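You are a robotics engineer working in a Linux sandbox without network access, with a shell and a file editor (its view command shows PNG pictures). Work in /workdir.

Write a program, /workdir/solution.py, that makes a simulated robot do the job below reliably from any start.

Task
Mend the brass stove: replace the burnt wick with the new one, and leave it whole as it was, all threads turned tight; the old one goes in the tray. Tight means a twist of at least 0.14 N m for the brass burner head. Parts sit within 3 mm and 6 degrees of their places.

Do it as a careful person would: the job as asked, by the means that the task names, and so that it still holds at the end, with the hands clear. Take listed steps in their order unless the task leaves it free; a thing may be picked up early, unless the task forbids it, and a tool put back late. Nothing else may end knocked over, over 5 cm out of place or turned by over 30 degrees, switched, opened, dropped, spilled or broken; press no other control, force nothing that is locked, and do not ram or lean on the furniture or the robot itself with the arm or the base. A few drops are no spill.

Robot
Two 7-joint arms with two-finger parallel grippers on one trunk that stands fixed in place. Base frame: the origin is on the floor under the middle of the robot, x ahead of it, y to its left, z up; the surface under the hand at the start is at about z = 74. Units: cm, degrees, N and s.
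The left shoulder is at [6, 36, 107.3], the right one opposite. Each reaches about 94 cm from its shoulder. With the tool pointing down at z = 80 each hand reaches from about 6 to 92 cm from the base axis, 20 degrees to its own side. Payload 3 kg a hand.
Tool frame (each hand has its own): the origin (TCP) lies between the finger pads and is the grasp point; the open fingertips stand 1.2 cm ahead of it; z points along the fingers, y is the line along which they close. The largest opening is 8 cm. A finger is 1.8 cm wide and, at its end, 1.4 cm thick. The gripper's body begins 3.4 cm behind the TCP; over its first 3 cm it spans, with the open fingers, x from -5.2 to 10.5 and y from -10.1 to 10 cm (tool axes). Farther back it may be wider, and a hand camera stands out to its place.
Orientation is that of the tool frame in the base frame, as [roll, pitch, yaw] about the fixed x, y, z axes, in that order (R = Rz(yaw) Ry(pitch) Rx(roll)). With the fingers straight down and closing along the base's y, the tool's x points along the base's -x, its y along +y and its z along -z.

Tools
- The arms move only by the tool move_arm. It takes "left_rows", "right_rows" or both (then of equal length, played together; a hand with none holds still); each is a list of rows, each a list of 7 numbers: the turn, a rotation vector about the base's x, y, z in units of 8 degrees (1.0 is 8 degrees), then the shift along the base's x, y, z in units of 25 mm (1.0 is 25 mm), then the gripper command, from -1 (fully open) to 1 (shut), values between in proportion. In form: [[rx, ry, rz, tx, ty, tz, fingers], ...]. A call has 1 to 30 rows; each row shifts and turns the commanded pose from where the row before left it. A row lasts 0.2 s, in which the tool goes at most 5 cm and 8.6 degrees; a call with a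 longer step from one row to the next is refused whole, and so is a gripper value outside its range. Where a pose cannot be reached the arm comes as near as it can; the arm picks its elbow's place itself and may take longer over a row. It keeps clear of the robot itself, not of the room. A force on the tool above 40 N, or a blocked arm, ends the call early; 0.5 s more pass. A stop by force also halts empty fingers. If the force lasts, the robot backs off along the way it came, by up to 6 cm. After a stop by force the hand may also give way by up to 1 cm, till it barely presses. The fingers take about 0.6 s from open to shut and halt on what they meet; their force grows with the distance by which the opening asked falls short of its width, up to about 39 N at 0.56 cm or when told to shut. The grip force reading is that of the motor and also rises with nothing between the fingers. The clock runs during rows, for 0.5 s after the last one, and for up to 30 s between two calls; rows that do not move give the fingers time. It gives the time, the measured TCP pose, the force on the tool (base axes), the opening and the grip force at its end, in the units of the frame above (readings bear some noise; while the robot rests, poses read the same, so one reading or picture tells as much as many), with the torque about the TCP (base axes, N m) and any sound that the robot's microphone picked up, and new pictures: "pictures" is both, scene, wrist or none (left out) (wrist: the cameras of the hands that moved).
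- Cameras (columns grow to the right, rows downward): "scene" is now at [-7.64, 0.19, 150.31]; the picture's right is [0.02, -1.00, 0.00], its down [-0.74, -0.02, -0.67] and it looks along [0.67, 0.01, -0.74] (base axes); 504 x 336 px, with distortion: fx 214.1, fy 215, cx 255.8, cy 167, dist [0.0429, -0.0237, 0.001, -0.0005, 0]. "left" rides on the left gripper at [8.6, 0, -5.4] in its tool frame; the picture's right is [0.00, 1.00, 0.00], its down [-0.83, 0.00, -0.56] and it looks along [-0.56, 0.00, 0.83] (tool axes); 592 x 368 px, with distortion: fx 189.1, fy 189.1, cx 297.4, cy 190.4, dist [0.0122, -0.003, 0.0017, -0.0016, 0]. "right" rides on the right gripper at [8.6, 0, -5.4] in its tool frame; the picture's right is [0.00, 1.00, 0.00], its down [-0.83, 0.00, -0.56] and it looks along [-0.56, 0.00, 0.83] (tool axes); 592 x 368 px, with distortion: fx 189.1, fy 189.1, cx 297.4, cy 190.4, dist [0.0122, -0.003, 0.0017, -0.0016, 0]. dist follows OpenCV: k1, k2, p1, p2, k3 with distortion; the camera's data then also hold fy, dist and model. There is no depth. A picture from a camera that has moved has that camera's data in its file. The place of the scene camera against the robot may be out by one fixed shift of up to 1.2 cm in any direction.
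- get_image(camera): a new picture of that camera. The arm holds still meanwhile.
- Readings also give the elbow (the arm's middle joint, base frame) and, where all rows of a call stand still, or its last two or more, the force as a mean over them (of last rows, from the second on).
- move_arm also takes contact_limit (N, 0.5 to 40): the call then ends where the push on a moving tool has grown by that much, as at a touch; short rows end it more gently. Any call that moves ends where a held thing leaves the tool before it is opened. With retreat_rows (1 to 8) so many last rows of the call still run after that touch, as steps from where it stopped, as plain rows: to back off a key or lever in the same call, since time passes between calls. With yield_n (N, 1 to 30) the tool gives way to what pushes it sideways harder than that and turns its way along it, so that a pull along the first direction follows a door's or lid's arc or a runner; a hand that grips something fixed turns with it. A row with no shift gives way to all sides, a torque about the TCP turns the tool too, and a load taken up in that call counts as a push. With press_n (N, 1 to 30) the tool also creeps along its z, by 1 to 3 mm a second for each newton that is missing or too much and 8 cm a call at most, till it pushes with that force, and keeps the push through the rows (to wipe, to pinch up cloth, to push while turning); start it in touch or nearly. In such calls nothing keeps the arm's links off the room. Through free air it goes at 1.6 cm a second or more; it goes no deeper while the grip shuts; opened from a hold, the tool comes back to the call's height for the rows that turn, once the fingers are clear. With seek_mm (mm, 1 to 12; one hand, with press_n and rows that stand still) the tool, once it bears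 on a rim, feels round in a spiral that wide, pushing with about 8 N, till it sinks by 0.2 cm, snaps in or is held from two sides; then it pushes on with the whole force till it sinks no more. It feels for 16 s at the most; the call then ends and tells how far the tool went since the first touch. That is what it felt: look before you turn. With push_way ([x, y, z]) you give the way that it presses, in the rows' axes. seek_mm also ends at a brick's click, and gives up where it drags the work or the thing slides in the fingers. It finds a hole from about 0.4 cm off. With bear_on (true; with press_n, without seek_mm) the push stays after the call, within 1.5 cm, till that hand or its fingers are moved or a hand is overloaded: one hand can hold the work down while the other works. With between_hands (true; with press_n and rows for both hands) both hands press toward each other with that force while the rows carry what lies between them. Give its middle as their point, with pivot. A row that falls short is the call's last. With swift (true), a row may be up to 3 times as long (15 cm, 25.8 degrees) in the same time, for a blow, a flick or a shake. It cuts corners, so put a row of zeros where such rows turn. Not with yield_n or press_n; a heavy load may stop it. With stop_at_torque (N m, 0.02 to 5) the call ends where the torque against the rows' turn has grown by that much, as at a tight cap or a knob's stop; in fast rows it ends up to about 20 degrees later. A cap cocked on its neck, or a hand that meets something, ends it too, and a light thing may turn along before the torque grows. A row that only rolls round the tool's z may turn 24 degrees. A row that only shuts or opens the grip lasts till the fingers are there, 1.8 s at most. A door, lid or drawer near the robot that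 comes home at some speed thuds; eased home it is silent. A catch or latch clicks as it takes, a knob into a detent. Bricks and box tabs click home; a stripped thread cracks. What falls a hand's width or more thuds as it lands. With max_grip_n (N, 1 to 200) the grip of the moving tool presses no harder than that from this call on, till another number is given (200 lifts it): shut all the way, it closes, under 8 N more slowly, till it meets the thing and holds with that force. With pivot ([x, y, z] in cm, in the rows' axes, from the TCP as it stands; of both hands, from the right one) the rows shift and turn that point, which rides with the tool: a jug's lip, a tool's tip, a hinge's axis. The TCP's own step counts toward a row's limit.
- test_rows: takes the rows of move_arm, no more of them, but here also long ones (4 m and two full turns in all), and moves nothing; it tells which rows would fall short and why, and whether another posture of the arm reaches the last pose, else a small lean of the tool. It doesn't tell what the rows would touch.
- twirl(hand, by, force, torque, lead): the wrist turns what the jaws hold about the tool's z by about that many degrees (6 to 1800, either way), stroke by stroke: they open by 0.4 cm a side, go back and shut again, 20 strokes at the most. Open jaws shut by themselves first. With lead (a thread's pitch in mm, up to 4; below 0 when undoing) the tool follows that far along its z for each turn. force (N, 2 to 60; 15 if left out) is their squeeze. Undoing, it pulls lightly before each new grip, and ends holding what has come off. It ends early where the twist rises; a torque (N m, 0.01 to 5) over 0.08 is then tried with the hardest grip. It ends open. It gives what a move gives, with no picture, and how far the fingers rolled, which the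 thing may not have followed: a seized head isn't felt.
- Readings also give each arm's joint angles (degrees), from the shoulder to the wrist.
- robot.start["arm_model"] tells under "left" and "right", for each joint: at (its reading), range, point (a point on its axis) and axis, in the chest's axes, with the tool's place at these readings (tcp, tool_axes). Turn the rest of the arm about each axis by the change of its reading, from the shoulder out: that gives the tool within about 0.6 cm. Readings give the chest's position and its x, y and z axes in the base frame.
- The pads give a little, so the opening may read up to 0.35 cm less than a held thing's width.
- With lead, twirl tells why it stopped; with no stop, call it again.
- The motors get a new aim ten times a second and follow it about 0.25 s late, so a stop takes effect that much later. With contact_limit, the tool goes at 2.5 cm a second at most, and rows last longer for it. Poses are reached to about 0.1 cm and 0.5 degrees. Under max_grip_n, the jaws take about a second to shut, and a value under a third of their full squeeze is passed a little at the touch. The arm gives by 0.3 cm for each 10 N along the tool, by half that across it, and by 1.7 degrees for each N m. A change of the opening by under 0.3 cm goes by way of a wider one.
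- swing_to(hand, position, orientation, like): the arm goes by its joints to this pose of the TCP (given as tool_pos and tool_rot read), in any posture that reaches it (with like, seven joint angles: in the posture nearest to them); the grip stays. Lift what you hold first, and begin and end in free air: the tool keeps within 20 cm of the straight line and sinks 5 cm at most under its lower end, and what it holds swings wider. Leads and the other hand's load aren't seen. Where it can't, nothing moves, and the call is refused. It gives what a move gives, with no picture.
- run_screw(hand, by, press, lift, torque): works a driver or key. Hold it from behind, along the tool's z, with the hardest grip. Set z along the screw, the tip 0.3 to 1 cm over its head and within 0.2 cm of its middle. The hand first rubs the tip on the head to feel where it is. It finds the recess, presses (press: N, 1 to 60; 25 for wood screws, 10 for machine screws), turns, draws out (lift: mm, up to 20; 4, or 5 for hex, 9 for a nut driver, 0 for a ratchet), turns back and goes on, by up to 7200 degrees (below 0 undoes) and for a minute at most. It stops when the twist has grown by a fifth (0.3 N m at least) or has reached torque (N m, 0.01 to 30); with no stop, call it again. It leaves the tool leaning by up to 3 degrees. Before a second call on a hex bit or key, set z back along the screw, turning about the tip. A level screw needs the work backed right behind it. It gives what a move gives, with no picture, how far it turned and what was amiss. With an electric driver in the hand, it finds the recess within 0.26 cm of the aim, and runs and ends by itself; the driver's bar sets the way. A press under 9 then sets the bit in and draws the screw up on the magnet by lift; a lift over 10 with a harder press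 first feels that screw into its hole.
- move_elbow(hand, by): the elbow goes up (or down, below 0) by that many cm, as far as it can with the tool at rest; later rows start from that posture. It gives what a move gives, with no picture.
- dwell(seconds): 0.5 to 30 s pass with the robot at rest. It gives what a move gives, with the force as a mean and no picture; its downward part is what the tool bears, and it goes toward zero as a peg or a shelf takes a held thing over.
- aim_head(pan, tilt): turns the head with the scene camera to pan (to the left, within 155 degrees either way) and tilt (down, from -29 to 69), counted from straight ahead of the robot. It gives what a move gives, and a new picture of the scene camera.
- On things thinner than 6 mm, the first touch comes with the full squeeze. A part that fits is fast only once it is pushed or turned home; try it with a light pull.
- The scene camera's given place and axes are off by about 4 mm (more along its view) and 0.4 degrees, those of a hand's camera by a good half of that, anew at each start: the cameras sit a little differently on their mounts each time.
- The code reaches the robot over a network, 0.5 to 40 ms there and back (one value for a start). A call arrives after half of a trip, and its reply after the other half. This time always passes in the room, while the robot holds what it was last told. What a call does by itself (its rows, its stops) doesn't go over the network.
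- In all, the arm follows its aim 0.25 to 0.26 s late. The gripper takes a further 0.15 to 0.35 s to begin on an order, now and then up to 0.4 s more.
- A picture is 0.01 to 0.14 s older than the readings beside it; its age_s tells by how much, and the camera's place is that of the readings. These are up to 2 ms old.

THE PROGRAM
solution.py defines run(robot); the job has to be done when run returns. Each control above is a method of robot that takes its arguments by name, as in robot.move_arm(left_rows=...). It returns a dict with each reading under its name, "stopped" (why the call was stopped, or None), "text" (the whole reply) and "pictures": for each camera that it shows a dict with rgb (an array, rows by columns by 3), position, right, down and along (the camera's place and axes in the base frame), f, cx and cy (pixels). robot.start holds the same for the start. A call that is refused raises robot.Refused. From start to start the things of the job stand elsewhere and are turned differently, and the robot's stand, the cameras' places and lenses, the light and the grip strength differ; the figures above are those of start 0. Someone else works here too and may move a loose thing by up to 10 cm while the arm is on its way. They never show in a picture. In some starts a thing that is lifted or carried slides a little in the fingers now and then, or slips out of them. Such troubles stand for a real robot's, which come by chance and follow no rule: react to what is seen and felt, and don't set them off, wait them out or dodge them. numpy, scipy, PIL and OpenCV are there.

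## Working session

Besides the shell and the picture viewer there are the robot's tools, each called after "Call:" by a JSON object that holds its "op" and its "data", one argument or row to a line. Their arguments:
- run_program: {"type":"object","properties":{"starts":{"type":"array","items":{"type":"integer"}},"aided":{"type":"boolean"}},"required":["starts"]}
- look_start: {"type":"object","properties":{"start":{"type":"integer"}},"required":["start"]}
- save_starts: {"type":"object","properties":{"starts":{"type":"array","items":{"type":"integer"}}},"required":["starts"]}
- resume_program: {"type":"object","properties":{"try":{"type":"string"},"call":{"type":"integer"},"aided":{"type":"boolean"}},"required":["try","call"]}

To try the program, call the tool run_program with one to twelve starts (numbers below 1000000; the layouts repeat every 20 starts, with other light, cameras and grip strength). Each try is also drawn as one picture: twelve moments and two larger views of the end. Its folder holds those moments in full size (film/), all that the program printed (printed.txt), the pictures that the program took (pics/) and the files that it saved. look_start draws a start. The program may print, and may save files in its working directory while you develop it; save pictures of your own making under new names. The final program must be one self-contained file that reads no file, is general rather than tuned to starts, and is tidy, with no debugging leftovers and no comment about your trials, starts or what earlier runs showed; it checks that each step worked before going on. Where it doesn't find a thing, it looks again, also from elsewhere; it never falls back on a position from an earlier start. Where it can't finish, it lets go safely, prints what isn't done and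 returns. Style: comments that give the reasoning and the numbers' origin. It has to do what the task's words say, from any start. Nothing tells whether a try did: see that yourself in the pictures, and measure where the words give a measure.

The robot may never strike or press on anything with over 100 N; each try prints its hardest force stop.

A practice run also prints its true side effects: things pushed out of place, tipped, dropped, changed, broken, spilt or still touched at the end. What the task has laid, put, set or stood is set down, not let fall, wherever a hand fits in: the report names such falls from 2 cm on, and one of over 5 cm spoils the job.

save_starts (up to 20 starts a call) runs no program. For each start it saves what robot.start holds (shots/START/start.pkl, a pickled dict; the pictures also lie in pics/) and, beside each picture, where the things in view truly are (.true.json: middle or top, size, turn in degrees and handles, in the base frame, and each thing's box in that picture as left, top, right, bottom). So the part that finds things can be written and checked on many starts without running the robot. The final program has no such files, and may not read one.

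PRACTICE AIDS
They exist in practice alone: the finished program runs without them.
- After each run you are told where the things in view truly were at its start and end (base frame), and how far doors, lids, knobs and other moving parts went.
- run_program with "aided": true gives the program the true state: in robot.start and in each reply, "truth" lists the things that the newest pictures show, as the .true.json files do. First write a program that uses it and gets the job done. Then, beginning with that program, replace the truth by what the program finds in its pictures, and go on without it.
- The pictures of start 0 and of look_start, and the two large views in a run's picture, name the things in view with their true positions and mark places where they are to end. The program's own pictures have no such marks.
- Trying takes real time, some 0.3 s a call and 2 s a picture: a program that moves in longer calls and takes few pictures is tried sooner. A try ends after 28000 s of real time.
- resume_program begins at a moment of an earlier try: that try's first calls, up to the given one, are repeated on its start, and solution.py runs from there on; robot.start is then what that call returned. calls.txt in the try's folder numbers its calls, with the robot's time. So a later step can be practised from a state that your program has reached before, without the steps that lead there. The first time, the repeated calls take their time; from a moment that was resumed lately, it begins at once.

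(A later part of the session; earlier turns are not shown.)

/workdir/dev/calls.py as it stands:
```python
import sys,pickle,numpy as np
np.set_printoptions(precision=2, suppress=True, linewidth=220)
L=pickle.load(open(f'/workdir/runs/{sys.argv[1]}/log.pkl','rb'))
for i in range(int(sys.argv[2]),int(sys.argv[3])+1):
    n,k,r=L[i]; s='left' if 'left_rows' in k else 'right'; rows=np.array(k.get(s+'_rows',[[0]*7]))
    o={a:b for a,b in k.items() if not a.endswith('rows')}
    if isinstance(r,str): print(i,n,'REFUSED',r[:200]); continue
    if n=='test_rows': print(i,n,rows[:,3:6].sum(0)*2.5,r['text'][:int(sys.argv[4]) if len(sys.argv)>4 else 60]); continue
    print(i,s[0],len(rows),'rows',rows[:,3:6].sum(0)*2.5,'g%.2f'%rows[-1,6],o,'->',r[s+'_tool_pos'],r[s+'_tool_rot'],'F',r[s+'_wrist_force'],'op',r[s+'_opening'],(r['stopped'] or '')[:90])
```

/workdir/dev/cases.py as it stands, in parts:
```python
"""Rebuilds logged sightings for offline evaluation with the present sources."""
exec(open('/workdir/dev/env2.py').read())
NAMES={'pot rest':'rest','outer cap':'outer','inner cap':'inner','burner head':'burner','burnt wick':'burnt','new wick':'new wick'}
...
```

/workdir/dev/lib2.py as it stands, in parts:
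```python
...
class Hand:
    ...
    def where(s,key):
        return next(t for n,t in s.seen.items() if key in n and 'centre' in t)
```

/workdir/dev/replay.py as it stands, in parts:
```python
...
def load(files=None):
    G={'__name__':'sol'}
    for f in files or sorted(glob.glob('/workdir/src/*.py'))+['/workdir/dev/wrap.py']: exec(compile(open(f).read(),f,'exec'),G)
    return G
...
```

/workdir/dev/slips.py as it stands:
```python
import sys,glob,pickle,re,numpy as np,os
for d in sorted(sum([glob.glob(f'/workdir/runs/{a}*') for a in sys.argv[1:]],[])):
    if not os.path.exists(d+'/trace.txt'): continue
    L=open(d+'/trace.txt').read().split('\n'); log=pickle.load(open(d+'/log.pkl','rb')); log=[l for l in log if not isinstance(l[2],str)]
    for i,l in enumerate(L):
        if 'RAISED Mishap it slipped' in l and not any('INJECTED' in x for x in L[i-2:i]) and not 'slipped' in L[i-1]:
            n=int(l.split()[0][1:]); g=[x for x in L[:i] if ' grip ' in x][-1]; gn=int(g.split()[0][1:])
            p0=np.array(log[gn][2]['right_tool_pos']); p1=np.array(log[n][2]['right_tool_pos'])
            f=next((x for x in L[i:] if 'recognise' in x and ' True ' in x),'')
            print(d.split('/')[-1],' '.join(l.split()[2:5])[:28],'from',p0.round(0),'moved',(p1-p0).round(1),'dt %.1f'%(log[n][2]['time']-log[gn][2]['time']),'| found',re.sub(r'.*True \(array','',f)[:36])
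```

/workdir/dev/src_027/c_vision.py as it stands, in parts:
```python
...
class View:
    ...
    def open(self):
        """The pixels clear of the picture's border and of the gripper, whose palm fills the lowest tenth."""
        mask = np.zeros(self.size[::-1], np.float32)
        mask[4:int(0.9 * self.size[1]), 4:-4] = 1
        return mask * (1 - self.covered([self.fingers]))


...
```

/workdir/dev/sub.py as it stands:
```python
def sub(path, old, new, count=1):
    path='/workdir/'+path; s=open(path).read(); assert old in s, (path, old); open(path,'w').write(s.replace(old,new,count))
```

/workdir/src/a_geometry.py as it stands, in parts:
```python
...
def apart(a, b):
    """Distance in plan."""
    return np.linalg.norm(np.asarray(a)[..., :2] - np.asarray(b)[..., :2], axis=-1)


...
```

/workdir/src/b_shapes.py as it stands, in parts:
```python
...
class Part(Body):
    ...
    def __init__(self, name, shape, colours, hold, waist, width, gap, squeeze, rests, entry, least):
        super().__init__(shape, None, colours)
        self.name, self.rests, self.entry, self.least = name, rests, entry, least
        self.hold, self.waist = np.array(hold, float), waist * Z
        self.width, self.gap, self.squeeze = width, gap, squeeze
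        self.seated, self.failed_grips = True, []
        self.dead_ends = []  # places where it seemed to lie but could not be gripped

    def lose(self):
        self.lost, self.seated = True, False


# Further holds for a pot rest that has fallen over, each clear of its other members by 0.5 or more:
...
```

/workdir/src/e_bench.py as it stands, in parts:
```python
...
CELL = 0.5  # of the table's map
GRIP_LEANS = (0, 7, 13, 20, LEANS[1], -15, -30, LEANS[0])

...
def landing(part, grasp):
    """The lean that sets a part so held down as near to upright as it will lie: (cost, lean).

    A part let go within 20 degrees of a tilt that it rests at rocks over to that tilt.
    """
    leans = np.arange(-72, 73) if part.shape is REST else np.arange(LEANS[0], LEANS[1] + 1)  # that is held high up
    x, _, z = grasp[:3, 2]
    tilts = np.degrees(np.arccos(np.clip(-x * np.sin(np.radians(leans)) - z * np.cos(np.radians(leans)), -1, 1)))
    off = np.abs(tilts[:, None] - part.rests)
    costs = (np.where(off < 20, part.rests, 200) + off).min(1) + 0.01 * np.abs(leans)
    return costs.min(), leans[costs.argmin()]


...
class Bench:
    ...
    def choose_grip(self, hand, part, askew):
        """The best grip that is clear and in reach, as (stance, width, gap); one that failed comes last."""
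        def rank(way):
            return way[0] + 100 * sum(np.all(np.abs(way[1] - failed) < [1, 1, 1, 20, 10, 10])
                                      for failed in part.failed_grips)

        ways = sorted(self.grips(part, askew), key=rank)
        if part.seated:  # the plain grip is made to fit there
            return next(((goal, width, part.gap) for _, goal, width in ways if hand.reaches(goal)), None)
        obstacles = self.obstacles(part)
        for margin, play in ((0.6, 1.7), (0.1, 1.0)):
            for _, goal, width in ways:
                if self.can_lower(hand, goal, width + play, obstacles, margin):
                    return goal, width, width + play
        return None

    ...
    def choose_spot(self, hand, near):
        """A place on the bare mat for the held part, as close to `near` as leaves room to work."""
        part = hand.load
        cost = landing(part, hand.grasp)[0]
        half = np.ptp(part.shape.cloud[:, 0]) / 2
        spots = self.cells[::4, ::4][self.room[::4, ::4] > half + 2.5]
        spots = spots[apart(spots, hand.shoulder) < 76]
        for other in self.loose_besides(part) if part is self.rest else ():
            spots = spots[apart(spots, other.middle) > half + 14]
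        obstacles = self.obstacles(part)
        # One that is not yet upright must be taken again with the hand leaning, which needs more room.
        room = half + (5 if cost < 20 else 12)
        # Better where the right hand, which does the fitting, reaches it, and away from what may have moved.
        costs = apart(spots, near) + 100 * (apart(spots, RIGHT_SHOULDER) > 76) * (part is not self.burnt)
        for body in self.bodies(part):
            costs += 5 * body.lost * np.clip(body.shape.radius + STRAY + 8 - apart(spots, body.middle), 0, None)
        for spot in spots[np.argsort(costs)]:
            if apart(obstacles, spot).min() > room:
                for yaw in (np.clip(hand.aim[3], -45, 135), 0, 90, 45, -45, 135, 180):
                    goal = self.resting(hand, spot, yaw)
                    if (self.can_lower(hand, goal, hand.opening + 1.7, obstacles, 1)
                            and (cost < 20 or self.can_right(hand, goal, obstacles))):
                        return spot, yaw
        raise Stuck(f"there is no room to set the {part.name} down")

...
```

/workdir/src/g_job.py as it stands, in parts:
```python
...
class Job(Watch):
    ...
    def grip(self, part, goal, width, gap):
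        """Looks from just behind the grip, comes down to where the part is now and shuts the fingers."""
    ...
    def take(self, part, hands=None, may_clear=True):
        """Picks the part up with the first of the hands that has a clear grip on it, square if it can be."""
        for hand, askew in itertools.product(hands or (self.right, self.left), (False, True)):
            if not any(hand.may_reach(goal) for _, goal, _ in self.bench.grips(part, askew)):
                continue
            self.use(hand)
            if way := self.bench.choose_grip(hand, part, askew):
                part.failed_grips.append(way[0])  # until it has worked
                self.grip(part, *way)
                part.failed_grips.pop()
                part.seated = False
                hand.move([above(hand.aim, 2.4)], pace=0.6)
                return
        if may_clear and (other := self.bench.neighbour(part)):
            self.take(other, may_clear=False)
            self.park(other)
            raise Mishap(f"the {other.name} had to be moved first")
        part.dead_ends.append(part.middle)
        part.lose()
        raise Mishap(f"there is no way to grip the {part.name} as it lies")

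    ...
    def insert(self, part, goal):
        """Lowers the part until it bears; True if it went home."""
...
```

```bash
cd /workdir; for k in 39 61; do echo == $k; grep "inner cap" runs/030_start$k/trace.txt | grep -v "=====" | cut -c1-190 | tail -42; done
```

```text
== 39
#313 t695 recognise inner cap near [ 77.12 -47.91  74.89] True (array([ 77.29, -47.7 ,  75.07]), 90, 'ERR [-0.01 -0.   -0.03] tilt 90.0/90') [0.91, 1.01] 5.8s
#319 t710 recognise inner cap near [ 77.29 -47.7   75.07] True (array([ 77.3 , -47.69,  75.07]), 90, 'ERR [-0.    0.01 -0.03] tilt 90.0/90') [0.94, 0.95] 10.1s
#325 t734 sight inner cap [ 77.3  -47.69  75.07] ERR [ 0.    0.01 -0.03] tilt 90.0/90 [0.84] 0.1s
#328 t739 grip inner cap at [ 77.33 -47.74  75.31  46.5   -0.2    0.2 ] F[0.6 0.1 1. ] T[-0.02  0.01  0.01] op 2.16 [0.84] 0.2s
#332 t742 sight_load inner cap in hand [ 0.81 -0.    0.24] [  0.  -90.2  -0. ] ERR [-0.04 -0.05 -0.12] tilt 90.0/89 [0.6, 0.55] 0.4s
#336 t749 sight inner cap [ 77.33 -47.42  75.07] ERR [ 0.03 -0.02 -0.03] tilt 90.0/90 [0.95] 0.1s
#338 t750 sight inner cap [ 77.29 -47.41  75.07] ERR [-0.01 -0.01 -0.03] tilt 90.0/90 [0.9] 0.1s
#342 t756 grip inner cap at [ 77.31 -47.32  75.24  47.2    0.     0.2 ] F[-0.9  0.   1.5] T[0.03 0.02 0.03] op 2.13 [0.9] 0.2s
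#346 t758 sight_load inner cap in hand [0.9  0.   0.17] [ -0.  -90.2   0. ] ERR [ 0.01  0.03 -0.04] tilt 90.0/90 [0.52, 0.53] 0.4s
#350 t765 sight inner cap [ 77.01 -47.56  75.07] ERR [ 0.01  0.04 -0.03] tilt 90.0/90 [0.9] 0.1s
#352 t767 sight inner cap [ 77.02 -47.55  75.07] ERR [ 0.02  0.05 -0.03] tilt 90.0/90 [0.87] 0.1s
#355 t772 grip inner cap at [ 76.94 -47.49  75.29  46.8    0.4   -0.1 ] F[ 0.7 -0.3  1. ] T[ 0.    0.   -0.02] op 2.13 [0.87] 0.2s
#359 t774 sight_load inner cap in hand [0.81 0.   0.22] [ -0.  -89.9   0. ] ERR [-0.02  0.   -0.06] tilt 90.0/89 [0.51, 0.53] 0.5s
#363 t781 sight inner cap [ 77.54 -48.02  75.07] ERR [ 0.04 -0.02 -0.03] tilt 90.0/90 [0.86] 0.1s
#365 t783 sight inner cap [ 77.5  -48.02  75.07] ERR [-0.   -0.02 -0.03] tilt 90.0/90 [0.9] 0.1s
#368 t788 grip inner cap at [ 77.57 -47.93  75.24  45.4   -0.1   -0.  ] F[ 1.3 -0.7  0.5] T[-0.02 -0.03  0.03] op 2.08 [0.9] 0.1s
#372 t790 sight_load inner cap in hand [0.94 0.   0.17] [ -0. -90.  -0.] ERR [-0.04 -0.05 -0.05] tilt 90.0/90 [0.46, 0.5] 0.3s
#376 t797 sight inner cap [ 77.69 -47.84  75.07] ERR [-0.01  0.06 -0.03] tilt 90.0/90 [0.88] 0.1s
#378 t798 sight inner cap [ 77.68 -47.86  75.07] ERR [-0.02  0.04 -0.03] tilt 90.0/90 [0.86] 0.1s
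#381 t803 grip inner cap at [ 77.61 -47.83  75.41  43.7    0.5    0.1 ] F[-0.4  0.2 -0.4] T[ 0.02 -0.03  0.02] op 2.08 [0.86] 0.2s
#385 t806 sight_load inner cap in hand [0.79 0.   0.34] [ -0.  -90.1   0. ] ERR [-0.01  0.01 -0.1 ] tilt 90.0/90 [0.53, 0.63] 0.4s
#389 t813 sight inner cap [ 78.18 -48.59  75.07] ERR [-0.02  0.01 -0.03] tilt 90.0/90 [1.03] 0.1s
#391 t816 sight inner cap [ 78.17 -48.6   75.07] ERR [-0.03 -0.   -0.03] tilt 90.0/90 [0.93] 0.1s
#394 t820 grip inner cap at [ 78.14 -48.59  75.27  42.9   -0.1   -0.  ] F[-0.3 -0.3  0. ] T[-0.03  0.   -0.02] op 2.17 [0.93] 0.1s
#398 t823 sight_load inner cap in hand [0.81 0.   0.2 ] [  0. -90.   0.] ERR [-0.04 -0.07 -0.05] tilt 90.0/90 [0.52, 0.55] 0.4s
#402 t830 sight inner cap [ 77.52 -48.05  75.07] ERR [ 0.02  0.05 -0.03] tilt 90.0/90 [0.93] 0.1s
#404 t831 sight inner cap [ 77.49 -48.07  75.07] ERR [-0.01  0.03 -0.03] tilt 90.0/90 [0.95] 0.1s
#407 t836 grip inner cap at [ 77.45 -48.05  75.32  41.    -0.3   -0.  ] F[-0.2 -0.5  0.4] T[ 0.02 -0.01  0.01] op 2.15 [0.95] 0.2s
#411 t839 sight_load inner cap in hand [ 0.81 -0.    0.25] [ -0. -90.   0.] ERR [-0.03 -0.03 -0.08] tilt 90.0/90 [0.56, 0.59] 0.5s
#415 t846 sight inner cap [ 77.58 -47.93  75.07] ERR [-0.02 -0.03 -0.03] tilt 90.0/89 [1.0] 0.1s
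#417 t847 sight inner cap [ 77.58 -47.92  75.07] ERR [-0.02 -0.02 -0.03] tilt 90.0/89 [0.98] 0.1s
#420 t852 grip inner cap at [ 77.59 -47.92  75.31  39.6   -0.    -0.1 ] F[ 0.5 -0.8 -0.2] T[-0.02 -0.01  0.01] op 2.11 [0.98] 0.2s
#424 t855 sight_load inner cap in hand [ 0.84 -0.    0.24] [ -0.  -89.9   0. ] ERR [ 0.01 -0.03 -0.02] tilt 89.7/89 [0.54, 0.63] 0.4s
#428 t862 sight inner cap [ 77.51 -47.98  75.07] ERR [ 0.01 -0.08 -0.03] tilt 90.0/89 [0.94] 0.1s
#430 t864 sight inner cap [ 77.5  -47.98  75.07] ERR [-0.   -0.08 -0.03] tilt 90.0/89 [0.99] 0.1s
#433 t868 grip inner cap at [ 77.4  -48.14  75.3   38.8    0.     0.2 ] F[-1.   0.8  1. ] T[-0.01  0.01  0.04] op 2.13 [0.99] 0.2s
#437 t871 sight_load inner cap in hand [ 0.65 -0.    0.23] [  0.  -90.2  -0. ] ERR [-0.02 -0.01 -0.06] tilt 90.0/89 [0.65, 0.66] 0.4s
#441 t878 sight inner cap [ 77.79 -48.25  75.07] ERR [-0.01  0.05 -0.03] tilt 90.0/90 [1.07] 0.1s
#443 t880 sight inner cap [ 77.79 -48.25  75.07] ERR [-0.01  0.05 -0.03] tilt 90.0/90 [1.04] 0.1s
#446 t884 grip inner cap at [ 77.89 -48.29  75.31  38.3   -0.1   -0.2 ] F[ 0.1 -0.5  0. ] T[0.01 0.01 0.01] op 2.15 [1.04] 0.2s
#450 t887 sight_load inner cap in hand [0.88 0.   0.24] [  0.  -89.8  -0. ] ERR [ 0.08  0.07 -0.17] tilt 90.0/91 [0.54, 0.69] 0.4s
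#454 t894 sight inner cap [ 77.79 -47.92  75.07] ERR [-0.01 -0.02 -0.03] tilt 90.0/90 [1.08] 0.1s
== 61
#294 t640 recognise inner cap near [ 67.57 -23.8   74.91] True (array([ 71.68, -25.53,  75.1 ]), 90, 'ERR [-0.02 -0.03 -0.  ] tilt 90.0/90') [1.21, 1.14] 6.1s
#300 t664 sight inner cap [ 71.73 -25.47  75.1 ] ERR [ 0.03  0.03 -0.  ] tilt 90.0/90 [1.07] 0.1s
#303 t669 grip inner cap at [ 71.7  -25.53  75.49  52.59  -0.1  -13.4 ] F[-0.1  0.  -0.1] T[0.01 0.   0.01] op 2.13 [1.07] 0.2s
#308 t675 put_on ['inner cap'] RAISED Mishap it slipped out of the fingers [1.07]
#314 t684 recognise inner cap near [ 69.5  -46.08  74.91] False  [] 0.2s
#330 t718 recognise inner cap near [ 77.52 -50.48  75.09] True (array([ 77.11, -50.13,  75.09]), 90, 'ERR [ 0.01 -0.03 -0.01] tilt 90.0/90') [1.04, 1.24] 4.7s
#336 t735 sight inner cap [ 77.12 -50.15  75.09] ERR [ 0.02 -0.05 -0.01] tilt 90.0/90 [1.13] 0.1s
#339 t740 grip inner cap at [ 76.99 -50.1   75.34  29.6    0.2   -0.  ] F[ 0.5 -0.2  0.9] T[ 0.04 -0.01  0.02] op 2.16 [1.13] 0.2s
#344 t744 sight_load inner cap in hand [ 0.74 -0.    0.25] [ -0. -90.   0.] ERR [-0.02  0.04 -0.09] tilt 90.1/89 [0.95, 0.92] 0.3s
#348 t751 sight inner cap [ 69.58 -46.3   75.1 ] ERR [-0.02  0.   -0.  ] tilt 90.0/90 [1.33] 0.1s
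#352 t761 grip ['inner cap'] RAISED OutOfReach out of reach []
#352 t761 put_on ['inner cap'] RAISED OutOfReach out of reach []
#355 t770 sight inner cap [ 69.58 -46.26  75.1 ] ERR [-0.02  0.04 -0.  ] tilt 90.0/90 [1.43] 0.1s
#358 t775 grip inner cap at [ 69.57 -46.33  75.26  -0.2    0.2   -0.2 ] F[-0.1  0.6 -0.6] T[-0.01  0.   -0.03] op 2.13 [1.43] 0.3s
#362 t779 sight_load inner cap in hand [ 0.81 -0.    0.16] [  0.  -89.8  -0. ] ERR [-0.03  0.01 -0.04] tilt 89.8/89 [0.99, 0.99] 0.4s
#366 t786 sight inner cap [ 69.7  -45.54  75.1 ] ERR [ 0.   -0.04 -0.  ] tilt 90.0/90 [1.48] 0.1s
#369 t789 sight inner cap [ 69.71 -45.51  75.1 ] ERR [ 0.01 -0.01 -0.  ] tilt 90.0/90 [1.48] 0.1s
#372 t794 grip inner cap at [ 69.66 -45.46  75.44  -0.9   -0.1    0.2 ] F[0.1 0.1 0.5] T[-0.03  0.    0.  ] op 2.08 [1.48] 0.2s
#376 t798 sight_load inner cap in hand [ 0.77 -0.    0.35] [  0.  -90.2  -0. ] ERR [0.04 0.02 0.01] tilt 90.0/90 [1.02, 1.04] 0.4s
#380 t804 sight inner cap [ 69.56 -45.38  75.1 ] ERR [-0.04  0.02 -0.  ] tilt 90.0/90 [1.45] 0.1s
#383 t807 sight inner cap [ 69.57 -45.4   75.1 ] ERR [-0.03  0.   -0.  ] tilt 90.0/90 [1.45] 0.1s
#387 t813 grip inner cap at [ 69.57 -45.28  75.46  -0.7   -0.1   -0.3 ] F[ 0.  -0.4 -0.3] T[ 0.   -0.01  0.01] op 2.13 [1.45] 0.2s
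#391 t816 sight_load inner cap in hand [0.83 0.   0.36] [  0.  -89.7  -0. ] ERR [ 0.07  0.02 -0.06] tilt 90.0/90 [1.14, 1.19] 0.4s
#395 t824 sight inner cap [ 69.55 -45.25  75.1 ] ERR [ 0.05 -0.05 -0.  ] tilt 90.0/90 [1.44] 0.1s
#399 t833 grip ['inner cap'] RAISED OutOfReach out of reach []
#399 t833 put_on ['inner cap'] RAISED OutOfReach out of reach []
#402 t841 sight inner cap [ 69.57 -45.23  75.1 ] ERR [ 0.07 -0.03 -0.  ] tilt 90.0/90 [1.5] 0.1s
#405 t846 grip inner cap at [ 69.54 -45.24  75.36  -0.4   -0.1   -0.1 ] F[0.5 0.  0.2] T[ 0.01  0.   -0.01] op 2.07 [1.5] 0.3s
#409 t849 sight_load inner cap in hand [0.8  0.   0.26] [ -0.  -89.9  -0. ] ERR [ 0.09 -0.03 -0.06] tilt 90.0/90 [1.03, 1.09] 0.4s
#413 t857 sight inner cap [ 69.53 -45.7   75.1 ] ERR [ 0.13 -0.   -0.  ] tilt 90.0/90 [1.37] 0.1s
#416 t859 sight inner cap [ 69.44 -45.68  75.1 ] ERR [ 0.04  0.02 -0.  ] tilt 90.0/90 [1.47] 0.1s
#419 t864 grip inner cap at [ 69.42 -45.82  75.31   0.1   -0.1   -0.2 ] F[-0.3  1.2 -0.4] T[ 0.   -0.01  0.01] op 2.12 [1.47] 0.2s
#423 t868 sight_load inner cap in hand [0.8  0.   0.21] [  0.  -89.8  -0. ] ERR [0.01 0.03 0.02] tilt 89.9/90 [1.07, 1.03] 0.5s
#427 t875 sight inner cap [ 69.42 -45.55  75.1 ] ERR [ 0.12  0.05 -0.  ] tilt 90.0/90 [1.46] 0.1s
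#430 t878 sight inner cap [ 69.38 -45.55  75.1 ] ERR [ 0.08  0.05 -0.  ] tilt 90.0/90 [1.48] 0.1s
#433 t883 grip inner cap at [ 69.48 -45.57  75.36   1.2    0.    -0.  ] F[ 0.2 -0.7  0.3] T[-0.05 -0.03  0.  ] op 2.11 [1.48] 0.2s
#437 t887 sight_load inner cap in hand [ 0.92 -0.    0.26] [ -0. -90.  -0.] ERR [ 0.08  0.   -0.04] tilt 90.1/90 [1.1, 1.16] 0.4s
#441 t894 sight inner cap [ 69.39 -45.88  75.1 ] ERR [-0.01  0.02 -0.  ] tilt 90.0/89 [1.51] 0.1s
#444 t896 sight inner cap [ 69.41 -45.9   75.1 ] ERR [ 0.01  0.   -0.  ] tilt 90.0/89 [1.46] 0.1s
#447 t902 grip inner cap at [ 69.53 -45.86  75.29  -0.7   -0.4    0.1 ] F[0.4 0.5 0.9] T[0.02 0.02 0.  ] op 2.13 [1.46] 0.2s
#451 t905 sight_load inner cap in hand [0.95 0.   0.2 ] [ -0.  -90.1   0. ] ERR [ 0.01 -0.01 -0.07] tilt 90.0/89 [0.97, 0.96] 0.4s
#455 t912 sight inner cap [ 69.65 -45.96  75.1 ] ERR [ 0.05  0.04 -0.  ] tilt 90.0/90 [1.49] 0.1s
```

```bash
cd /workdir; python dev/calls.py 030_start39 336 353 | cut -c1-260; echo; python dev/calls.py 030_start61 348 366 | cut -c1-260
```

```text
336 r 4 rows [ 0.01 -0.01  4.5 ] g0.03 {'pictures': 'wrist'} -> [77.65, -48.05, 79.87] [179.8, 0.0, -133.5] F [0.1, 0.7, -0.3] op 3.86 
337 test_rows [-0.41  0.56 -4.58] every row is in reach
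338 r 4 rows [-0.41  0.56 -0.08] g0.02 {'pictures': 'wrist'} -> [77.22, -47.51, 79.82] [-179.9, 0.4, -133.0] F [0.0, -0.4, 0.9] op 3.86 
339 r 3 rows [ 0.05  0.09 -4.5 ] g0.02 {'contact_limit': 5, 'pictures': 'none'} -> [77.17, -47.22, 75.28] [180.0, -0.2, -132.8] F [0.5, -0.6, 0.6] op 3.86 
340 r 1 rows [ 0.05 -0.1   0.02] g0.02 {'pictures': 'none'} -> [77.31, -47.31, 75.3] [180.0, -0.2, -132.8] F [0.3, -0.6, -0.6] op 3.86 
341 r 1 rows [0. 0. 0.] g1.00 {'max_grip_n': 25, 'pictures': 'none'} -> [77.31, -47.32, 75.24] [180.0, -0.2, -132.8] F [0.4, 0.2, -0.2] op 2.13 
342 r 1 rows [0. 0. 0.] g1.00 {'pictures': 'none'} -> [77.31, -47.32, 75.24] [180.0, -0.2, -132.8] F [-0.9, 0.0, 1.5] op 2.13 
343 r 4 rows [0.  0.  2.4] g1.00 {'pictures': 'none'} -> [77.33, -47.48, 77.65] [179.9, -0.2, -132.8] F [0.5, 1.0, -0.1] op 2.13 
344 test_rows [ 0.29 -0.53 -2.41] every row is in reach
345 test_rows [ 0.22 -0.6  -1.9 ] every row is in reach
346 r 4 rows [ 0.29 -0.53  1.59] g1.00 {'pictures': 'wrist'} -> [77.56, -47.91, 79.23] [180.0, -0.2, -132.8] F [0.1, -0.3, -0.5] op 2.13 
347 r 8 rows [ 0.   -0.04 -2.92] g1.00 {'contact_limit': 3, 'pictures': 'none'} -> [77.59, -47.95, 76.27] [180.0, -0.2, -132.8] F [-0.1, -0.5, -0.1] op 2.12 
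348 r 7 rows [ 0.  0. -1.] g1.00 {'contact_limit': 3, 'pictures': 'none'} -> [77.54, -48.05, 75.29] [180.0, -0.2, -132.8] F [-0.2, 0.0, 0.7] op 2.12 
349 r 1 rows [0. 0. 0.] g0.04 {'pictures': 'none'} -> [77.52, -48.01, 75.28] [180.0, -0.2, -132.8] F [0.4, -0.5, -0.1] op 3.81 
350 r 4 rows [0.01 0.01 4.5 ] g0.04 {'pictures': 'wrist'} -> [77.52, -48.0, 79.83] [180.0, -0.2, -132.8] F [-0.1, 0.6, 0.2] op 3.81 
351 test_rows [-0.54  0.42 -4.46] every row is in reach
352 r 4 rows [-0.54  0.42  0.04] g0.02 {'pictures': 'wrist'} -> [76.98, -47.56, 79.92] [-179.7, 0.2, -133.7] F [0.4, 0.1, -0.5] op 3.81 
353 r 3 rows [ 0.02 -0.01 -4.6 ] g0.02 {'contact_limit': 5, 'pictures': 'none'} -> [76.94, -47.5, 75.3] [179.6, 0.1, -133.2] F [0.4, -0.2, 0.4] op 3.81 

348 r 4 rows [-0.   -0.01  4.5 ] g0.03 {'pictures': 'wrist'} -> [69.4, -46.12, 79.87] [179.9, 0.0, 179.8] F [0.8, 0.1, -0.2] op 3.84 
349 test_rows [ 0.06 -0.18 -4.14] every row is in reach
350 r 2 rows [0.   0.   5.67] g0.03 {'pictures': 'none'} -> [69.46, -46.05, 85.56] [-180.0, 0.0, 179.8] F [0.2, 0.3, -1.1] op 3.84 
351 r 30 rows [-3.28 -0.15  4.84] g0.02 {'pictures': 'none'} -> [66.33, -46.32, 90.45] [-179.8, -48.1, -0.5] F [-0.5, 0.0, -0.4] op 3.84 
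352 r 5 rows [  0.     0.   -11.64] g0.02 {'pictures': 'wrist'} -> [66.39, -46.34, 86.61] [-179.9, -47.5, -0.1] F [0.0, -0.4, 0.1] op 3.84 
353 test_rows [  3.16   0.04 -11.26] every row is in reach
354 r 30 rows [ 2.95  0.04 -0.78] g0.02 {'pictures': 'none'} -> [69.44, -46.5, 85.94] [-179.8, -3.4, -168.1] F [-1.1, -0.1, 0.2] op 3.84 
355 r 5 rows [ 0.22  0.   -5.98] g0.02 {'pictures': 'wrist'} -> [69.63, -46.46, 80.05] [-179.7, 0.1, 179.3] F [0.0, -0.7, 0.2] op 3.84 
356 r 3 rows [-0.07  0.2  -4.7 ] g0.02 {'contact_limit': 5, 'pictures': 'none'} -> [69.59, -46.34, 75.28] [179.8, 0.2, 179.8] F [0.5, -0.2, -0.1] op 3.84 
357 r 1 rows [0. 0. 0.] g1.00 {'max_grip_n': 25, 'pictures': 'none'} -> [69.57, -46.33, 75.26] [179.8, 0.2, 179.8] F [0.1, 0.0, 0.1] op 2.13 
358 r 1 rows [0. 0. 0.] g1.00 {'pictures': 'none'} -> [69.57, -46.33, 75.26] [179.8, 0.2, 179.8] F [-0.1, 0.6, -0.6] op 2.13 
359 r 4 rows [0.  0.  2.4] g1.00 {'pictures': 'none'} -> [69.53, -46.22, 77.66] [179.8, 0.2, 179.8] F [-0.4, -0.3, 0.5] op 2.13 
360 test_rows [-0.04  0.28 -2.41] every row is in reach
361 test_rows [-0.06  0.28 -1.9 ] every row is in reach
362 r 8 rows [-0.04  0.28  1.59] g1.00 {'pictures': 'wrist'} -> [69.46, -45.89, 79.22] [179.7, 0.0, 179.8] F [-0.4, -0.6, 0.3] op 2.13 
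363 r 8 rows [ 0.05 -0.09 -2.88] g1.00 {'contact_limit': 3, 'pictures': 'none'} -> [69.65, -46.04, 76.43] [-179.8, -0.1, 179.7] F [0.0, 0.9, 0.0] op 2.13 
364 r 7 rows [ 0.  0. -1.] g1.00 {'contact_limit': 3, 'pictures': 'none'} -> [69.62, -46.04, 75.39] [-179.8, -0.1, 179.7] F [0.9, 0.9, -1.3] op 2.13 
365 r 1 rows [0. 0. 0.] g0.04 {'pictures': 'none'} -> [69.62, -46.04, 75.39] [-179.8, -0.1, 179.7] F [-0.8, -0.8, -0.1] op 3.81 
366 r 4 rows [0.01 0.02 4.5 ] g0.04 {'pictures': 'wrist'} -> [69.51, -46.04, 79.84] [-179.9, -0.1, 179.7] F [-0.2, -0.6, 0.0] op 3.81 
```

```bash
cd /workdir; python - <<'EOF'
import pickle
log=[l for l in pickle.load(open('runs/030_start61/log.pkl','rb')) if not isinstance(l[2],str)]
for i in (348,349,351,352,399):
    r=log[i][2]; print(i,r.get('right_joint angles'),r['text'][:420].replace('\n',' | '))
print([ (j['range']) for j in log[0][2]['arm_model']['right']['joints']] if 'joints' in log[0][2]['arm_model']['right'] else log[0][2]['arm_model']['right'].keys())
EOF
grep -n "inner cap" runs/030_start39/trace.txt | cut -c1-200 | sed -n 1,14p
```

```text
348 [11.0, 41.2, -21.1, 104.6, 22.6, 38.3, -23.0] time: 750.9 | left_tool_pos: [42.02, 45.99, 111.98] | left_tool_rot: [180.0, 0.0, 180.0] | left_wrist_force: [0.0, -0.2, -0.6] | left_torque: [-0.01, -0.03, 0.04] | left_opening: 8.0 | left_finger_force: 0.0 | left_joint angles: [2.0, -34.2, -15.0, 143.2, -8.9, 70.4, -7.4] | left_elbow: [-5.26, 38.66, 137.93] | right_tool_pos: [69.4, -46.12, 79.87] | right_tool_rot: [179.9, 0.0, 179.8] | right_wrist_force: [0.8, 0.1, -0.2] | right_torque: [
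349 None every row is in reach
351 [-9.9, 26.7, -7.9, 135.5, -28.1, -32.6, -164.2] time: 759.9 | left_tool_pos: [42.04, 45.99, 111.97] | left_tool_rot: [180.0, 0.0, 180.0] | left_wrist_force: [-0.2, -0.7, 0.5] | left_torque: [0.02, 0.04, -0.02] | left_opening: 8.0 | left_finger_force: 0.1 | left_joint angles: [2.0, -34.2, -15.0, 143.1, -8.9, 70.3, -7.4] | left_elbow: [-5.26, 38.66, 137.93] | right_tool_pos: [66.33, -46.32, 90.45] | right_tool_rot: [-179.8, -48.1, -0.5] | right_wrist_force: [-0.5, 0.0, -0.4] | right_torque
352 [-43.9, 37.0, 34.7, 135.5, 5.6, -32.9, -209.3] time: 761.1 | left_tool_pos: [42.07, 45.94, 111.97] | left_tool_rot: [180.0, 0.0, 180.0] | left_wrist_force: [-0.5, 0.6, 0.1] | left_torque: [0.0, 0.04, 0.02] | left_opening: 8.0 | left_finger_force: 0.0 | left_joint angles: [2.0, -34.2, -15.0, 143.1, -8.9, 70.4, -7.4] | left_elbow: [-5.26, 38.66, 137.93] | right_tool_pos: [66.39, -46.34, 86.61] | right_tool_rot: [-179.9, -47.5, -0.1] | right_wrist_force: [0.0, -0.4, 0.1] | right_torque: [0
399 [-32.2, 31.1, 22.2, 137.3, -2.1, -32.8, -194.9] time: 832.8 | left_tool_pos: [42.03, 45.99, 111.99] | left_tool_rot: [180.0, 0.0, 180.0] | left_wrist_force: [-0.5, -0.4, 0.1] | left_torque: [0.03, -0.04, -0.01] | left_opening: 8.0 | left_finger_force: 0.0 | left_joint angles: [2.0, -34.2, -15.0, 143.1, -8.9, 70.4, -7.5] | left_elbow: [-5.26, 38.66, 137.93] | right_tool_pos: [66.12, -45.13, 88.02] | right_tool_rot: [179.7, -47.7, -0.5] | right_wrist_force: [-0.2, -0.7, 0.1] | right_torque
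dict_keys(['at', 'range', 'point', 'axis', 'slides', 'tcp', 'tool_axes'])
22:#76 t187 sight inner cap [65.45 -2.03 87.43] ERR [-0.05 -0.03 -0.07] tilt 0.0/0 [1.19] 0.1s
23:#79 t192 grip inner cap at [65.55 -1.94 88.17  0.   -0.1   0.1 ] F[-0.1 -0.1  0. ] T[ 0.03 -0.01 -0.03] op 2.19 [1.07, 1.19] 0.8s
25:#83 t197 INJECTED DROP inner cap [66.86, -6.43, 91.51]
26:#83 t197 take_off ['inner cap'] RAISED Mishap it slipped out of the fingers [1.07, 1.19]
27:#89 t207 recognise inner cap near [66.77 -6.47 76.09] False  [] 0.2s
28:#105 t239 recognise inner cap near [ 74.51 -24.    75.06] True (array([ 74.54, -23.68,  75.07]), 90, 'ERR [ 0.04 -0.08 -0.03] tilt 90.0/90') [1.15, 1.1] 4.3s
29:#109 t252 search ======== inner cap [1.15, 1.1] 6.5s
121:#287 t658 sight inner cap [ 74.52 -23.66  75.07] ERR [ 0.02 -0.06 -0.03] tilt 90.0/90 [1.41] 0.1s
122:#291 t663 grip inner cap at [ 74.62 -23.72  75.36 -59.3   -0.1   -0.1 ] F[0.1 0.5 0.5] T[-0.02 -0.01  0.  ] op 2.17 [1.41] 0.4s
123:#301 t672 sight_load inner cap in hand [0.1  0.82 0.29] [  -0.    127.28 -127.28] ERR [-0.02  0.08 -0.1 ] tilt 90.0/90 [1.27, 1.28] 0.4s
124:#305 t679 sight inner cap [ 77.29 -47.69  75.07] ERR [-0.01  0.01 -0.03] tilt 90.0/90 [1.37] 0.1s
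125:#305 t679 put_on ======== inner cap [1.27, 1.28, 1.37] 2.6s
126:#307 t684 sight ['inner cap'] RAISED Mishap the inner cap is not where it was [0.52]
127:#307 t684 grip ['inner cap'] RAISED Mishap the inner cap is not where it was [0.52]
```

```bash
cd /workdir; cat > /tmp/e3.py <<'EOF'
import sys; sys.path.insert(0,'/workdir/dev')
from sub import sub
sub('src/b_shapes.py','''        self.seated, self.failed_grips = True, []
''','''        self.seated = True
        self.spent_grips = []  # stances at which a grip failed, or was not one that stands it up
''')
sub('src/e_bench.py','''one that failed comes last."""
        def rank(way):
            return way[0] + 100 * sum(np.all(np.abs(way[1] - failed) < [1, 1, 1, 20, 10, 10])
                                      for failed in part.failed_grips)
''','''a spent one comes last."""
        def rank(way):
            return way[0] + 100 * sum(np.all(np.abs(way[1] - spent) < [1, 1, 1, 20, 10, 10])
                                      for spent in part.spent_grips)
''')
sub('src/e_bench.py','''        for spot in spots[np.argsort(costs)]:
            if apart(obstacles, spot).min() > room:
                for yaw in (np.clip(hand.aim[3], -45, 135), 0, 90, 45, -45, 135, 180):
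''','''        # After a grip that did not serve, the next is tried somewhere else and from another side.
        for spent in part.spent_grips:
            costs += 50 * (apart(spots, spent) < half + 3)
        yaws = np.roll([np.clip(hand.aim[3], -45, 135), 90, 0, 45, -45, 135, 180], -len(part.spent_grips))
        for spot in spots[np.argsort(costs)]:
            if apart(obstacles, spot).min() > room:
                for yaw in yaws:
''')
sub('src/g_job.py','''                part.failed_grips.append(way[0])  # until it has worked
                self.grip(part, *way)
                part.failed_grips.pop()
''','''                part.spent_grips.append(way[0])  # until it has proved good
                self.grip(part, *way)
                if landing(part, hand.grasp)[0] < ROCKS_BACK:
                    part.spent_grips.clear()
''')
sub('src/e_bench.py','''GRIP_LEANS =''','''ROCKS_BACK = 20  # a part let go this near to a tilt that it rests at rocks over to that tilt
GRIP_LEANS =''')
sub('src/e_bench.py','''    A part let go within 20 degrees of a tilt that it rests at rocks over to that tilt.
''','''    The cost is the tilt that it comes to rest at, plus how far it has to rock.
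''')
sub('src/e_bench.py','np.where(off < 20, part.rests, 200)','np.where(off < ROCKS_BACK, part.rests, 200)')
sub('src/e_bench.py','''        cost = landing(part, hand.grasp)[0]
        half =''','''        upright = landing(part, hand.grasp)[0] < ROCKS_BACK
        half =''')
sub('src/e_bench.py','(5 if cost < 20 else 12)','(5 if upright else 12)')
sub('src/e_bench.py','(cost < 20 or self.can_right','(upright or self.can_right')
EOF
python /tmp/e3.py; grep -n "failed_grips" src/*.py dev/*.py; sed -n '/def choose_spot/,/def can_right/p' src/e_bench.py
```

```text
dev/good_022.py:278:        self.seated, self.failed_grips = True, []
dev/good_022.py:1035:            np.all(np.abs(way[1] - failed) < [1, 1, 1, 20, 10, 10]) for failed in part.failed_grips))
dev/good_022.py:1444:            part.failed_grips.append(goal)
    def choose_spot(self, hand, near):
        """A place on the bare mat for the held part, as close to `near` as leaves room to work."""
        part = hand.load
        upright = landing(part, hand.grasp)[0] < ROCKS_BACK
        half = np.ptp(part.shape.cloud[:, 0]) / 2
        spots = self.cells[::4, ::4][self.room[::4, ::4] > half + 2.5]
        spots = spots[apart(spots, hand.shoulder) < 76]
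        for other in self.loose_besides(part) if part is self.rest else ():
            spots = spots[apart(spots, other.middle) > half + 14]
        obstacles = self.obstacles(part)
        # One that is not yet upright must be taken again with the hand leaning, which needs more room.
        room = half + (5 if upright else 12)
        # Better where the right hand, which does the fitting, reaches it, and away from what may have moved.
        costs = apart(spots, near) + 100 * (apart(spots, RIGHT_SHOULDER) > 76) * (part is not self.burnt)
        for body in self.bodies(part):
            costs += 5 * body.lost * np.clip(body.shape.radius + STRAY + 8 - apart(spots, body.middle), 0, None)
        # After a grip that did not serve, the next is tried somewhere else and from another side.
        for spent in part.spent_grips:
            costs += 50 * (apart(spots, spent) < half + 3)
        yaws = np.roll([np.clip(hand.aim[3], -45, 135), 90, 0, 45, -45, 135, 180], -len(part.spent_grips))
        for spot in spots[np.argsort(costs)]:
            if apart(obstacles, spot).min() > room:
                for yaw in yaws:
                    goal = self.resting(hand, spot, yaw)
                    if (self.can_lower(hand, goal, hand.opening + 1.7, obstacles, 1)
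                            and (upright or self.can_right(hand, goal, obstacles))):
                        return spot, yaw
        raise Stuck(f"there is no room to set the {part.name} down")

    def can_right(self, hand, goal, obstacles):
```

```bash
cd /workdir; for d in runs/02[3567]* runs/030*; do grep -A3 "INJECTED DROP pot rest" $d/trace.txt 2>/dev/null | grep -E "INJECTED|recognise" | cut -c1-190 | head -2 | sed "s|^|${d#runs/} $(grep -m1 sight_stove $d/trace.txt | cut -d' ' -f4-7 | cut -c1-16) |"; done; python dev/slips.py 01 02 03
```

```text
023_start21 [ 55.5  -12. #43 t101 INJECTED DROP pot rest [54.01, -18.11, 96.31]
023_start21 [ 55.5  -12. #50 t111 recognise_rest pot rest near [ 51.95 -18.09  81.1 ] False  [0.19] 7.5s
023_start25 [ 70.5  -16.99 #43 t103 INJECTED DROP pot rest [69.31, -45.55, 92.54]
023_start25 [ 70.5  -16.99 #50 t114 recognise_rest pot rest near [ 67.18 -45.57  79.91] True (array([ 69.26, -44.95,  79.22]), 'ERR [-0.04 -0.05  0.02] tilt 75.5/76') [1.44] 8.3s
026_start34 [ 55.5  -12.01 #43 t106 INJECTED DROP pot rest [58.43, -56.13, 91.3]
026_start34 [ 55.5  -12.01 #50 t116 recognise_rest pot rest near [ 56.2  -56.13  79.9 ] True (array([ 55.38, -51.52,  80.93]), 'ERR [-0.02 -0.02 -0.07] tilt 0.1/0') [1.76] 8.9s
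026_start36 [60.49 -1.99 75. #43 t108 INJECTED DROP pot rest [60.79, -40.97, 91.74]
026_start36 [60.49 -1.99 75. #50 t118 recognise_rest pot rest near [ 58.58 -40.91  79.9 ] True (array([ 59.46, -38.2 ,  78.99]), 'ERR [-0.14 -0.1  -0.21] tilt 74.6/76') [1.25] 7.5s
026_start39 [65.5  -2.01 75. #42 t104 INJECTED DROP pot rest [62.98, -10.37, 95.17]
026_start39 [65.5  -2.01 75. #49 t114 recognise_rest pot rest near [ 60.79 -10.4   81.12] False  [0.11] 8.7s
027_start43 [65.5  -7.02 75. #377 t830 INJECTED DROP pot rest [65.76, -12.55, 95.91]
027_start43 [65.5  -7.02 75. #384 t840 recognise_rest pot rest near [ 63.64 -12.94  81.11] True (array([ 63.86, -17.  ,  82.18]), 'ERR [-0.04 -0.   -0.02] tilt 0.2/0') [1.61] 10.3s
027_start47 [50.49  3.01 75. #44 t100 INJECTED DROP pot rest [51.71, -22.97, 92.87]
027_start47 [50.49  3.01 75. #51 t110 recognise_rest pot rest near [ 49.62 -22.96  79.87] True (array([ 58.5 , -38.76,  81.12]), 'ERR [-0.5  -0.36  0.12] tilt 176.0/180') [1.25] 6.1s
030_start39 [65.51 -2.   #42 t102 INJECTED DROP pot rest [63.04, -10.39, 95.12]
030_start39 [65.51 -2.   #49 t112 recognise_rest pot rest near [ 60.81 -10.41  81.08] False  [0.27] 5.8s
030_start56 [60.5  -1.98 75. #43 t105 INJECTED DROP pot rest [59.01, -8.17, 95.95]
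030_start56 [60.5  -1.98 75. #50 t115 recognise_rest pot rest near [56.98 -8.19 81.12] False  [0.24] 6.4s
030_start57 [55.5  -6.99 75. #43 t100 INJECTED DROP pot rest [54.12, -30.44, 93.21]
030_start57 [55.5  -6.99 75. #50 t110 recognise_rest pot rest near [ 51.98 -30.43  79.91] False  [0.19] 7.5s
030_start60 [ 60.5  -11.97 #43 t101 INJECTED DROP pot rest [60.13, -16.11, 95.9]
030_start60 [ 60.5  -11.97 #50 t111 recognise_rest pot rest near [ 58.07 -16.13  81.09] True (array([ 60.42, -12.32,  86.32]), 'ERR [ 0.02 -0.02 -0.08] tilt 0.3/0') [1.57] 7.8s
030_start62 [65.49 -1.97 75. #42 t100 INJECTED DROP pot rest [65.86, -40.77, 92.21]
030_start62 [65.49 -1.97 75. #49 t110 recognise_rest pot rest near [ 63.8  -40.76  79.91] True (array([ 62.91, -36.86,  80.98]), 'ERR [-0.09  0.04 -0.02] tilt 0.1/0') [1.7] 7.3s
017_start6 put_on ['outer cap'] from [ 61. -26.  76.] moved [-0.   8.   8.9] dt 3.4 | found ([ 60.83, -25.71,  75.49]), 179, 'ER
018_start6 take_off ['burner head'] from [61. -2. 87.] moved [  9.8 -24.2  -8.4] dt 6.2 | found ([ 70.33, -25.82,  75.77]), 0, 'ERR 
018_start6 put_on ['pot rest'] from [ 63. -54.  87.] moved [-1.7 12.   4.5] dt 3.6 | found 
018_start8 put_on ['burner head'] from [ 71. -36.  76.] moved [-0.   0.   2.4] dt 2.2 | found ([ 70.6 , -35.76,  75.81]), 0, 'ERR 
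018_start8 put_on ['outer cap'] from [ 60. -36.  76.] moved [-0.  -0.   2.4] dt 2.1 | found ([ 60.41, -36.03,  75.45]), 0, 'ERR 
021_start14 discard ['burnt wick'] from [ 56. -12.  84.] moved [0.  0.  2.5] dt 1.8 | found ([ 55.88, -11.39,  82.74]), 12, 'ERR
025_start32 take_off ['burner head'] from [ 61. -11.  87.] moved [ -8.7 -26.7  -8.3] dt 6.8 | found ([ 52.3 , -38.09,  75.79]), 0, 'ERR 
025_start32 put_on ['burner head'] from [ 52. -38.  76.] moved [ 5.8 18.4  9.7] dt 5.7 | found ([ 58.18, -20.47,  76.99]), 0, 'ERR 
025_start32 put_on ['burner head'] from [ 52. -38.  76.] moved [1.4 4.5 5.7] dt 3.3 | found ([ 52.17, -37.55,  75.79]), 0, 'ERR 
027_start43 put_on ['outer cap'] from [ 65. -22.  77.] moved [ 0.4  7.8 13.7] dt 3.6 | found ([ 65.24, -28.22,  75.44]), 0, 'ERR 
028_start49 put_on ['burner head'] from [ 75. -26.  76.] moved [-0.  -0.   2.4] dt 1.9 | found ([ 74.24, -25.24,  75.99]), 46, 'ERR
030_start61 put_on ['inner cap'] from [ 67. -13.  76.] moved [  0.7 -11.2  12.7] dt 4.3 | found ([ 71.68, -25.53,  75.1 ]), 90, 'ERR
030_start61 put_on ['inner cap'] from [ 72. -26.  75.] moved [ -2.2 -20.5   4. ] dt 6.5 | found ([ 77.11, -50.13,  75.09]), 90, 'ERR
```

```bash
cd /workdir; cat > /tmp/tw.py <<'EOF'
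import glob,pickle,os,numpy as np
np.set_printoptions(precision=2,suppress=True,linewidth=250)
mx=[]
for d in sorted(glob.glob('/workdir/runs/02[135-9]*')+glob.glob('/workdir/runs/03*')):
    if not os.path.exists(d+'/log.pkl'): continue
    log=[l for l in pickle.load(open(d+'/log.pkl','rb')) if not isinstance(l[2],str)]
    seq=[]; on=False; snug=[]
    for n,kw,r in log:
        if n!='move_arm' or 'right_rows' not in kw: continue
        rows=np.array(kw['right_rows'])
        if 'stop_at_torque' in kw and r['stopped']: snug.append(r['right_torque'][2])
        if kw.get('press_n',0)>=20 and len(rows)==1 and rows[0,2]<=0.01: on=True; seq.append([r['right_torque'][2]]); continue
        if on and rows[0,6]==1 and np.abs(rows[:,:6]).max()<1e-6: seq[-1].append(r['right_torque'][2])
        else: on=False
    if seq:
        m=[np.mean(s) for s in seq]; mx.append(max(m))
        if max(m)>0.29 or len(m)>12: print(d[14:],'snug',snug,np.array(m),seq[-2:])
print(np.sort(mx))
EOF
python /tmp/tw.py; grep -h heard runs/0[23]*/trace.txt | sed 's/^#[0-9]* t[0-9]* //' | sort | uniq -c | sort -rn | head
```

```text
021_start13 snug [0.07] [0.   0.11 0.17 0.21 0.18 0.2  0.2  0.37] [[0.2], [0.43, 0.4, 0.34, 0.31]]
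021_start16 snug [0.04] [0.03 0.12 0.2  0.18 0.21 0.2  0.21 0.34] [[0.22, 0.21], [0.44, 0.35, 0.29, 0.26]]
021_start18 snug [0.12] [-0.03  0.18  0.2   0.21  0.2   0.21  0.34] [[0.22, 0.2], [0.38, 0.35, 0.34, 0.3]]
021_start26 snug [0.06] [0.   0.17 0.21 0.21 0.19 0.2  0.34] [[0.2], [0.4, 0.37, 0.32, 0.28]]
023_start22 snug [0.05] [0.   0.19 0.19 0.21 0.14 0.22 0.18 0.36] [[0.18], [0.38, 0.39, 0.33, 0.32]]
023_start24 snug [0.14] [0.02 0.17 0.18 0.19 0.18 0.2  0.32] [[0.22, 0.18], [0.41, 0.3, 0.31, 0.24]]
025_start27 snug [0.08] [0.   0.2  0.2  0.2  0.21 0.22 0.38] [[0.28, 0.15], [0.47, 0.36, 0.35, 0.33]]
025_start29 snug [-0.02] [-0.01  0.17  0.16  0.21  0.2   0.18  0.18  0.3 ] [[0.18], [0.34, 0.29, 0.28, 0.28]]
025_start31 snug [0.0] [0.01 0.11 0.06 0.14 0.21 0.19 0.19 0.21 0.21 0.34] [[0.25, 0.2, 0.19], [0.37, 0.35, 0.31, 0.34]]
026_start33 snug [0.06] [0.05 0.17 0.16 0.16 0.19 0.19 0.18 0.29] [[0.18], [0.36, 0.27, 0.27, 0.27]]
026_start35 snug [0.13] [0.02 0.17 0.21 0.14 0.2  0.2  0.4 ] [[0.22, 0.22, 0.15], [0.45, 0.39, 0.4, 0.34]]
026_start37 snug [0.05] [0.03 0.16 0.21 0.2  0.21 0.31] [[0.25, 0.21, 0.17], [0.33, 0.36, 0.3, 0.26]]
026_start38 snug [0.05] [0.   0.16 0.19 0.21 0.21 0.21 0.2  0.37] [[0.24, 0.2, 0.17], [0.46, 0.35, 0.35, 0.31]]
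027_start42 snug [0.06] [0.04 0.18 0.12 0.21 0.17 0.21 0.22 0.39] [[0.23, 0.24, 0.19], [0.45, 0.42, 0.35, 0.33]]
027_start43 snug [0.11] [-0.01  0.16  0.21  0.2   0.18  0.18  0.2   0.1   0.4 ] [[0.1], [0.48, 0.39, 0.37, 0.35]]
027_start44 snug [0.05] [-0.05  0.18  0.21  0.21  0.21  0.22  0.29] [[0.23, 0.2], [0.31, 0.29, 0.31, 0.26]]
027_start48 snug [0.11] [0.01 0.21 0.2  0.2  0.21 0.33] [[0.22, 0.23, 0.19], [0.36, 0.31, 0.33, 0.32]]
028_start53 snug [0.05] [-0.06  0.18  0.16  0.2   0.21  0.21  0.13  0.34] [[0.13], [0.38, 0.34, 0.32, 0.3]]
029_start52 snug [0.1] [0.   0.15 0.16 0.17 0.2  0.22 0.22 0.33] [[0.23, 0.2], [0.38, 0.36, 0.3, 0.27]]
029_start54 snug [0.08] [0.   0.16 0.16 0.13 0.21 0.21 0.21 0.32] [[0.21], [0.38, 0.36, 0.3, 0.25]]
030_start58 snug [0.1] [0.   0.14 0.16 0.21 0.22 0.21 0.35] [[0.24, 0.17], [0.46, 0.37, 0.3, 0.28]]
030_start61 snug [0.05] [0.01 0.18 0.18 0.21 0.21 0.2  0.21 0.3 ] [[0.25, 0.18], [0.37, 0.3, 0.29, 0.24]]
[0.2  0.2  0.21 0.21 0.21 0.21 0.22 0.22 0.22 0.22 0.23 0.23 0.23 0.24 0.24 0.24 0.24 0.25 0.25 0.25 0.27 0.27 0.27 0.28 0.28 0.28 0.28 0.29 0.29 0.3  0.3  0.31 0.32 0.32 0.33 0.33 0.34 0.34 0.34 0.34 0.34 0.35 0.36 0.37 0.37 0.38 0.39 0.4  0.4 ]
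     12 heard ['heard: thud']
      4 heard ['heard: thud, thud']
      1 heard ['heard: thud, thud, thud, thud']
```

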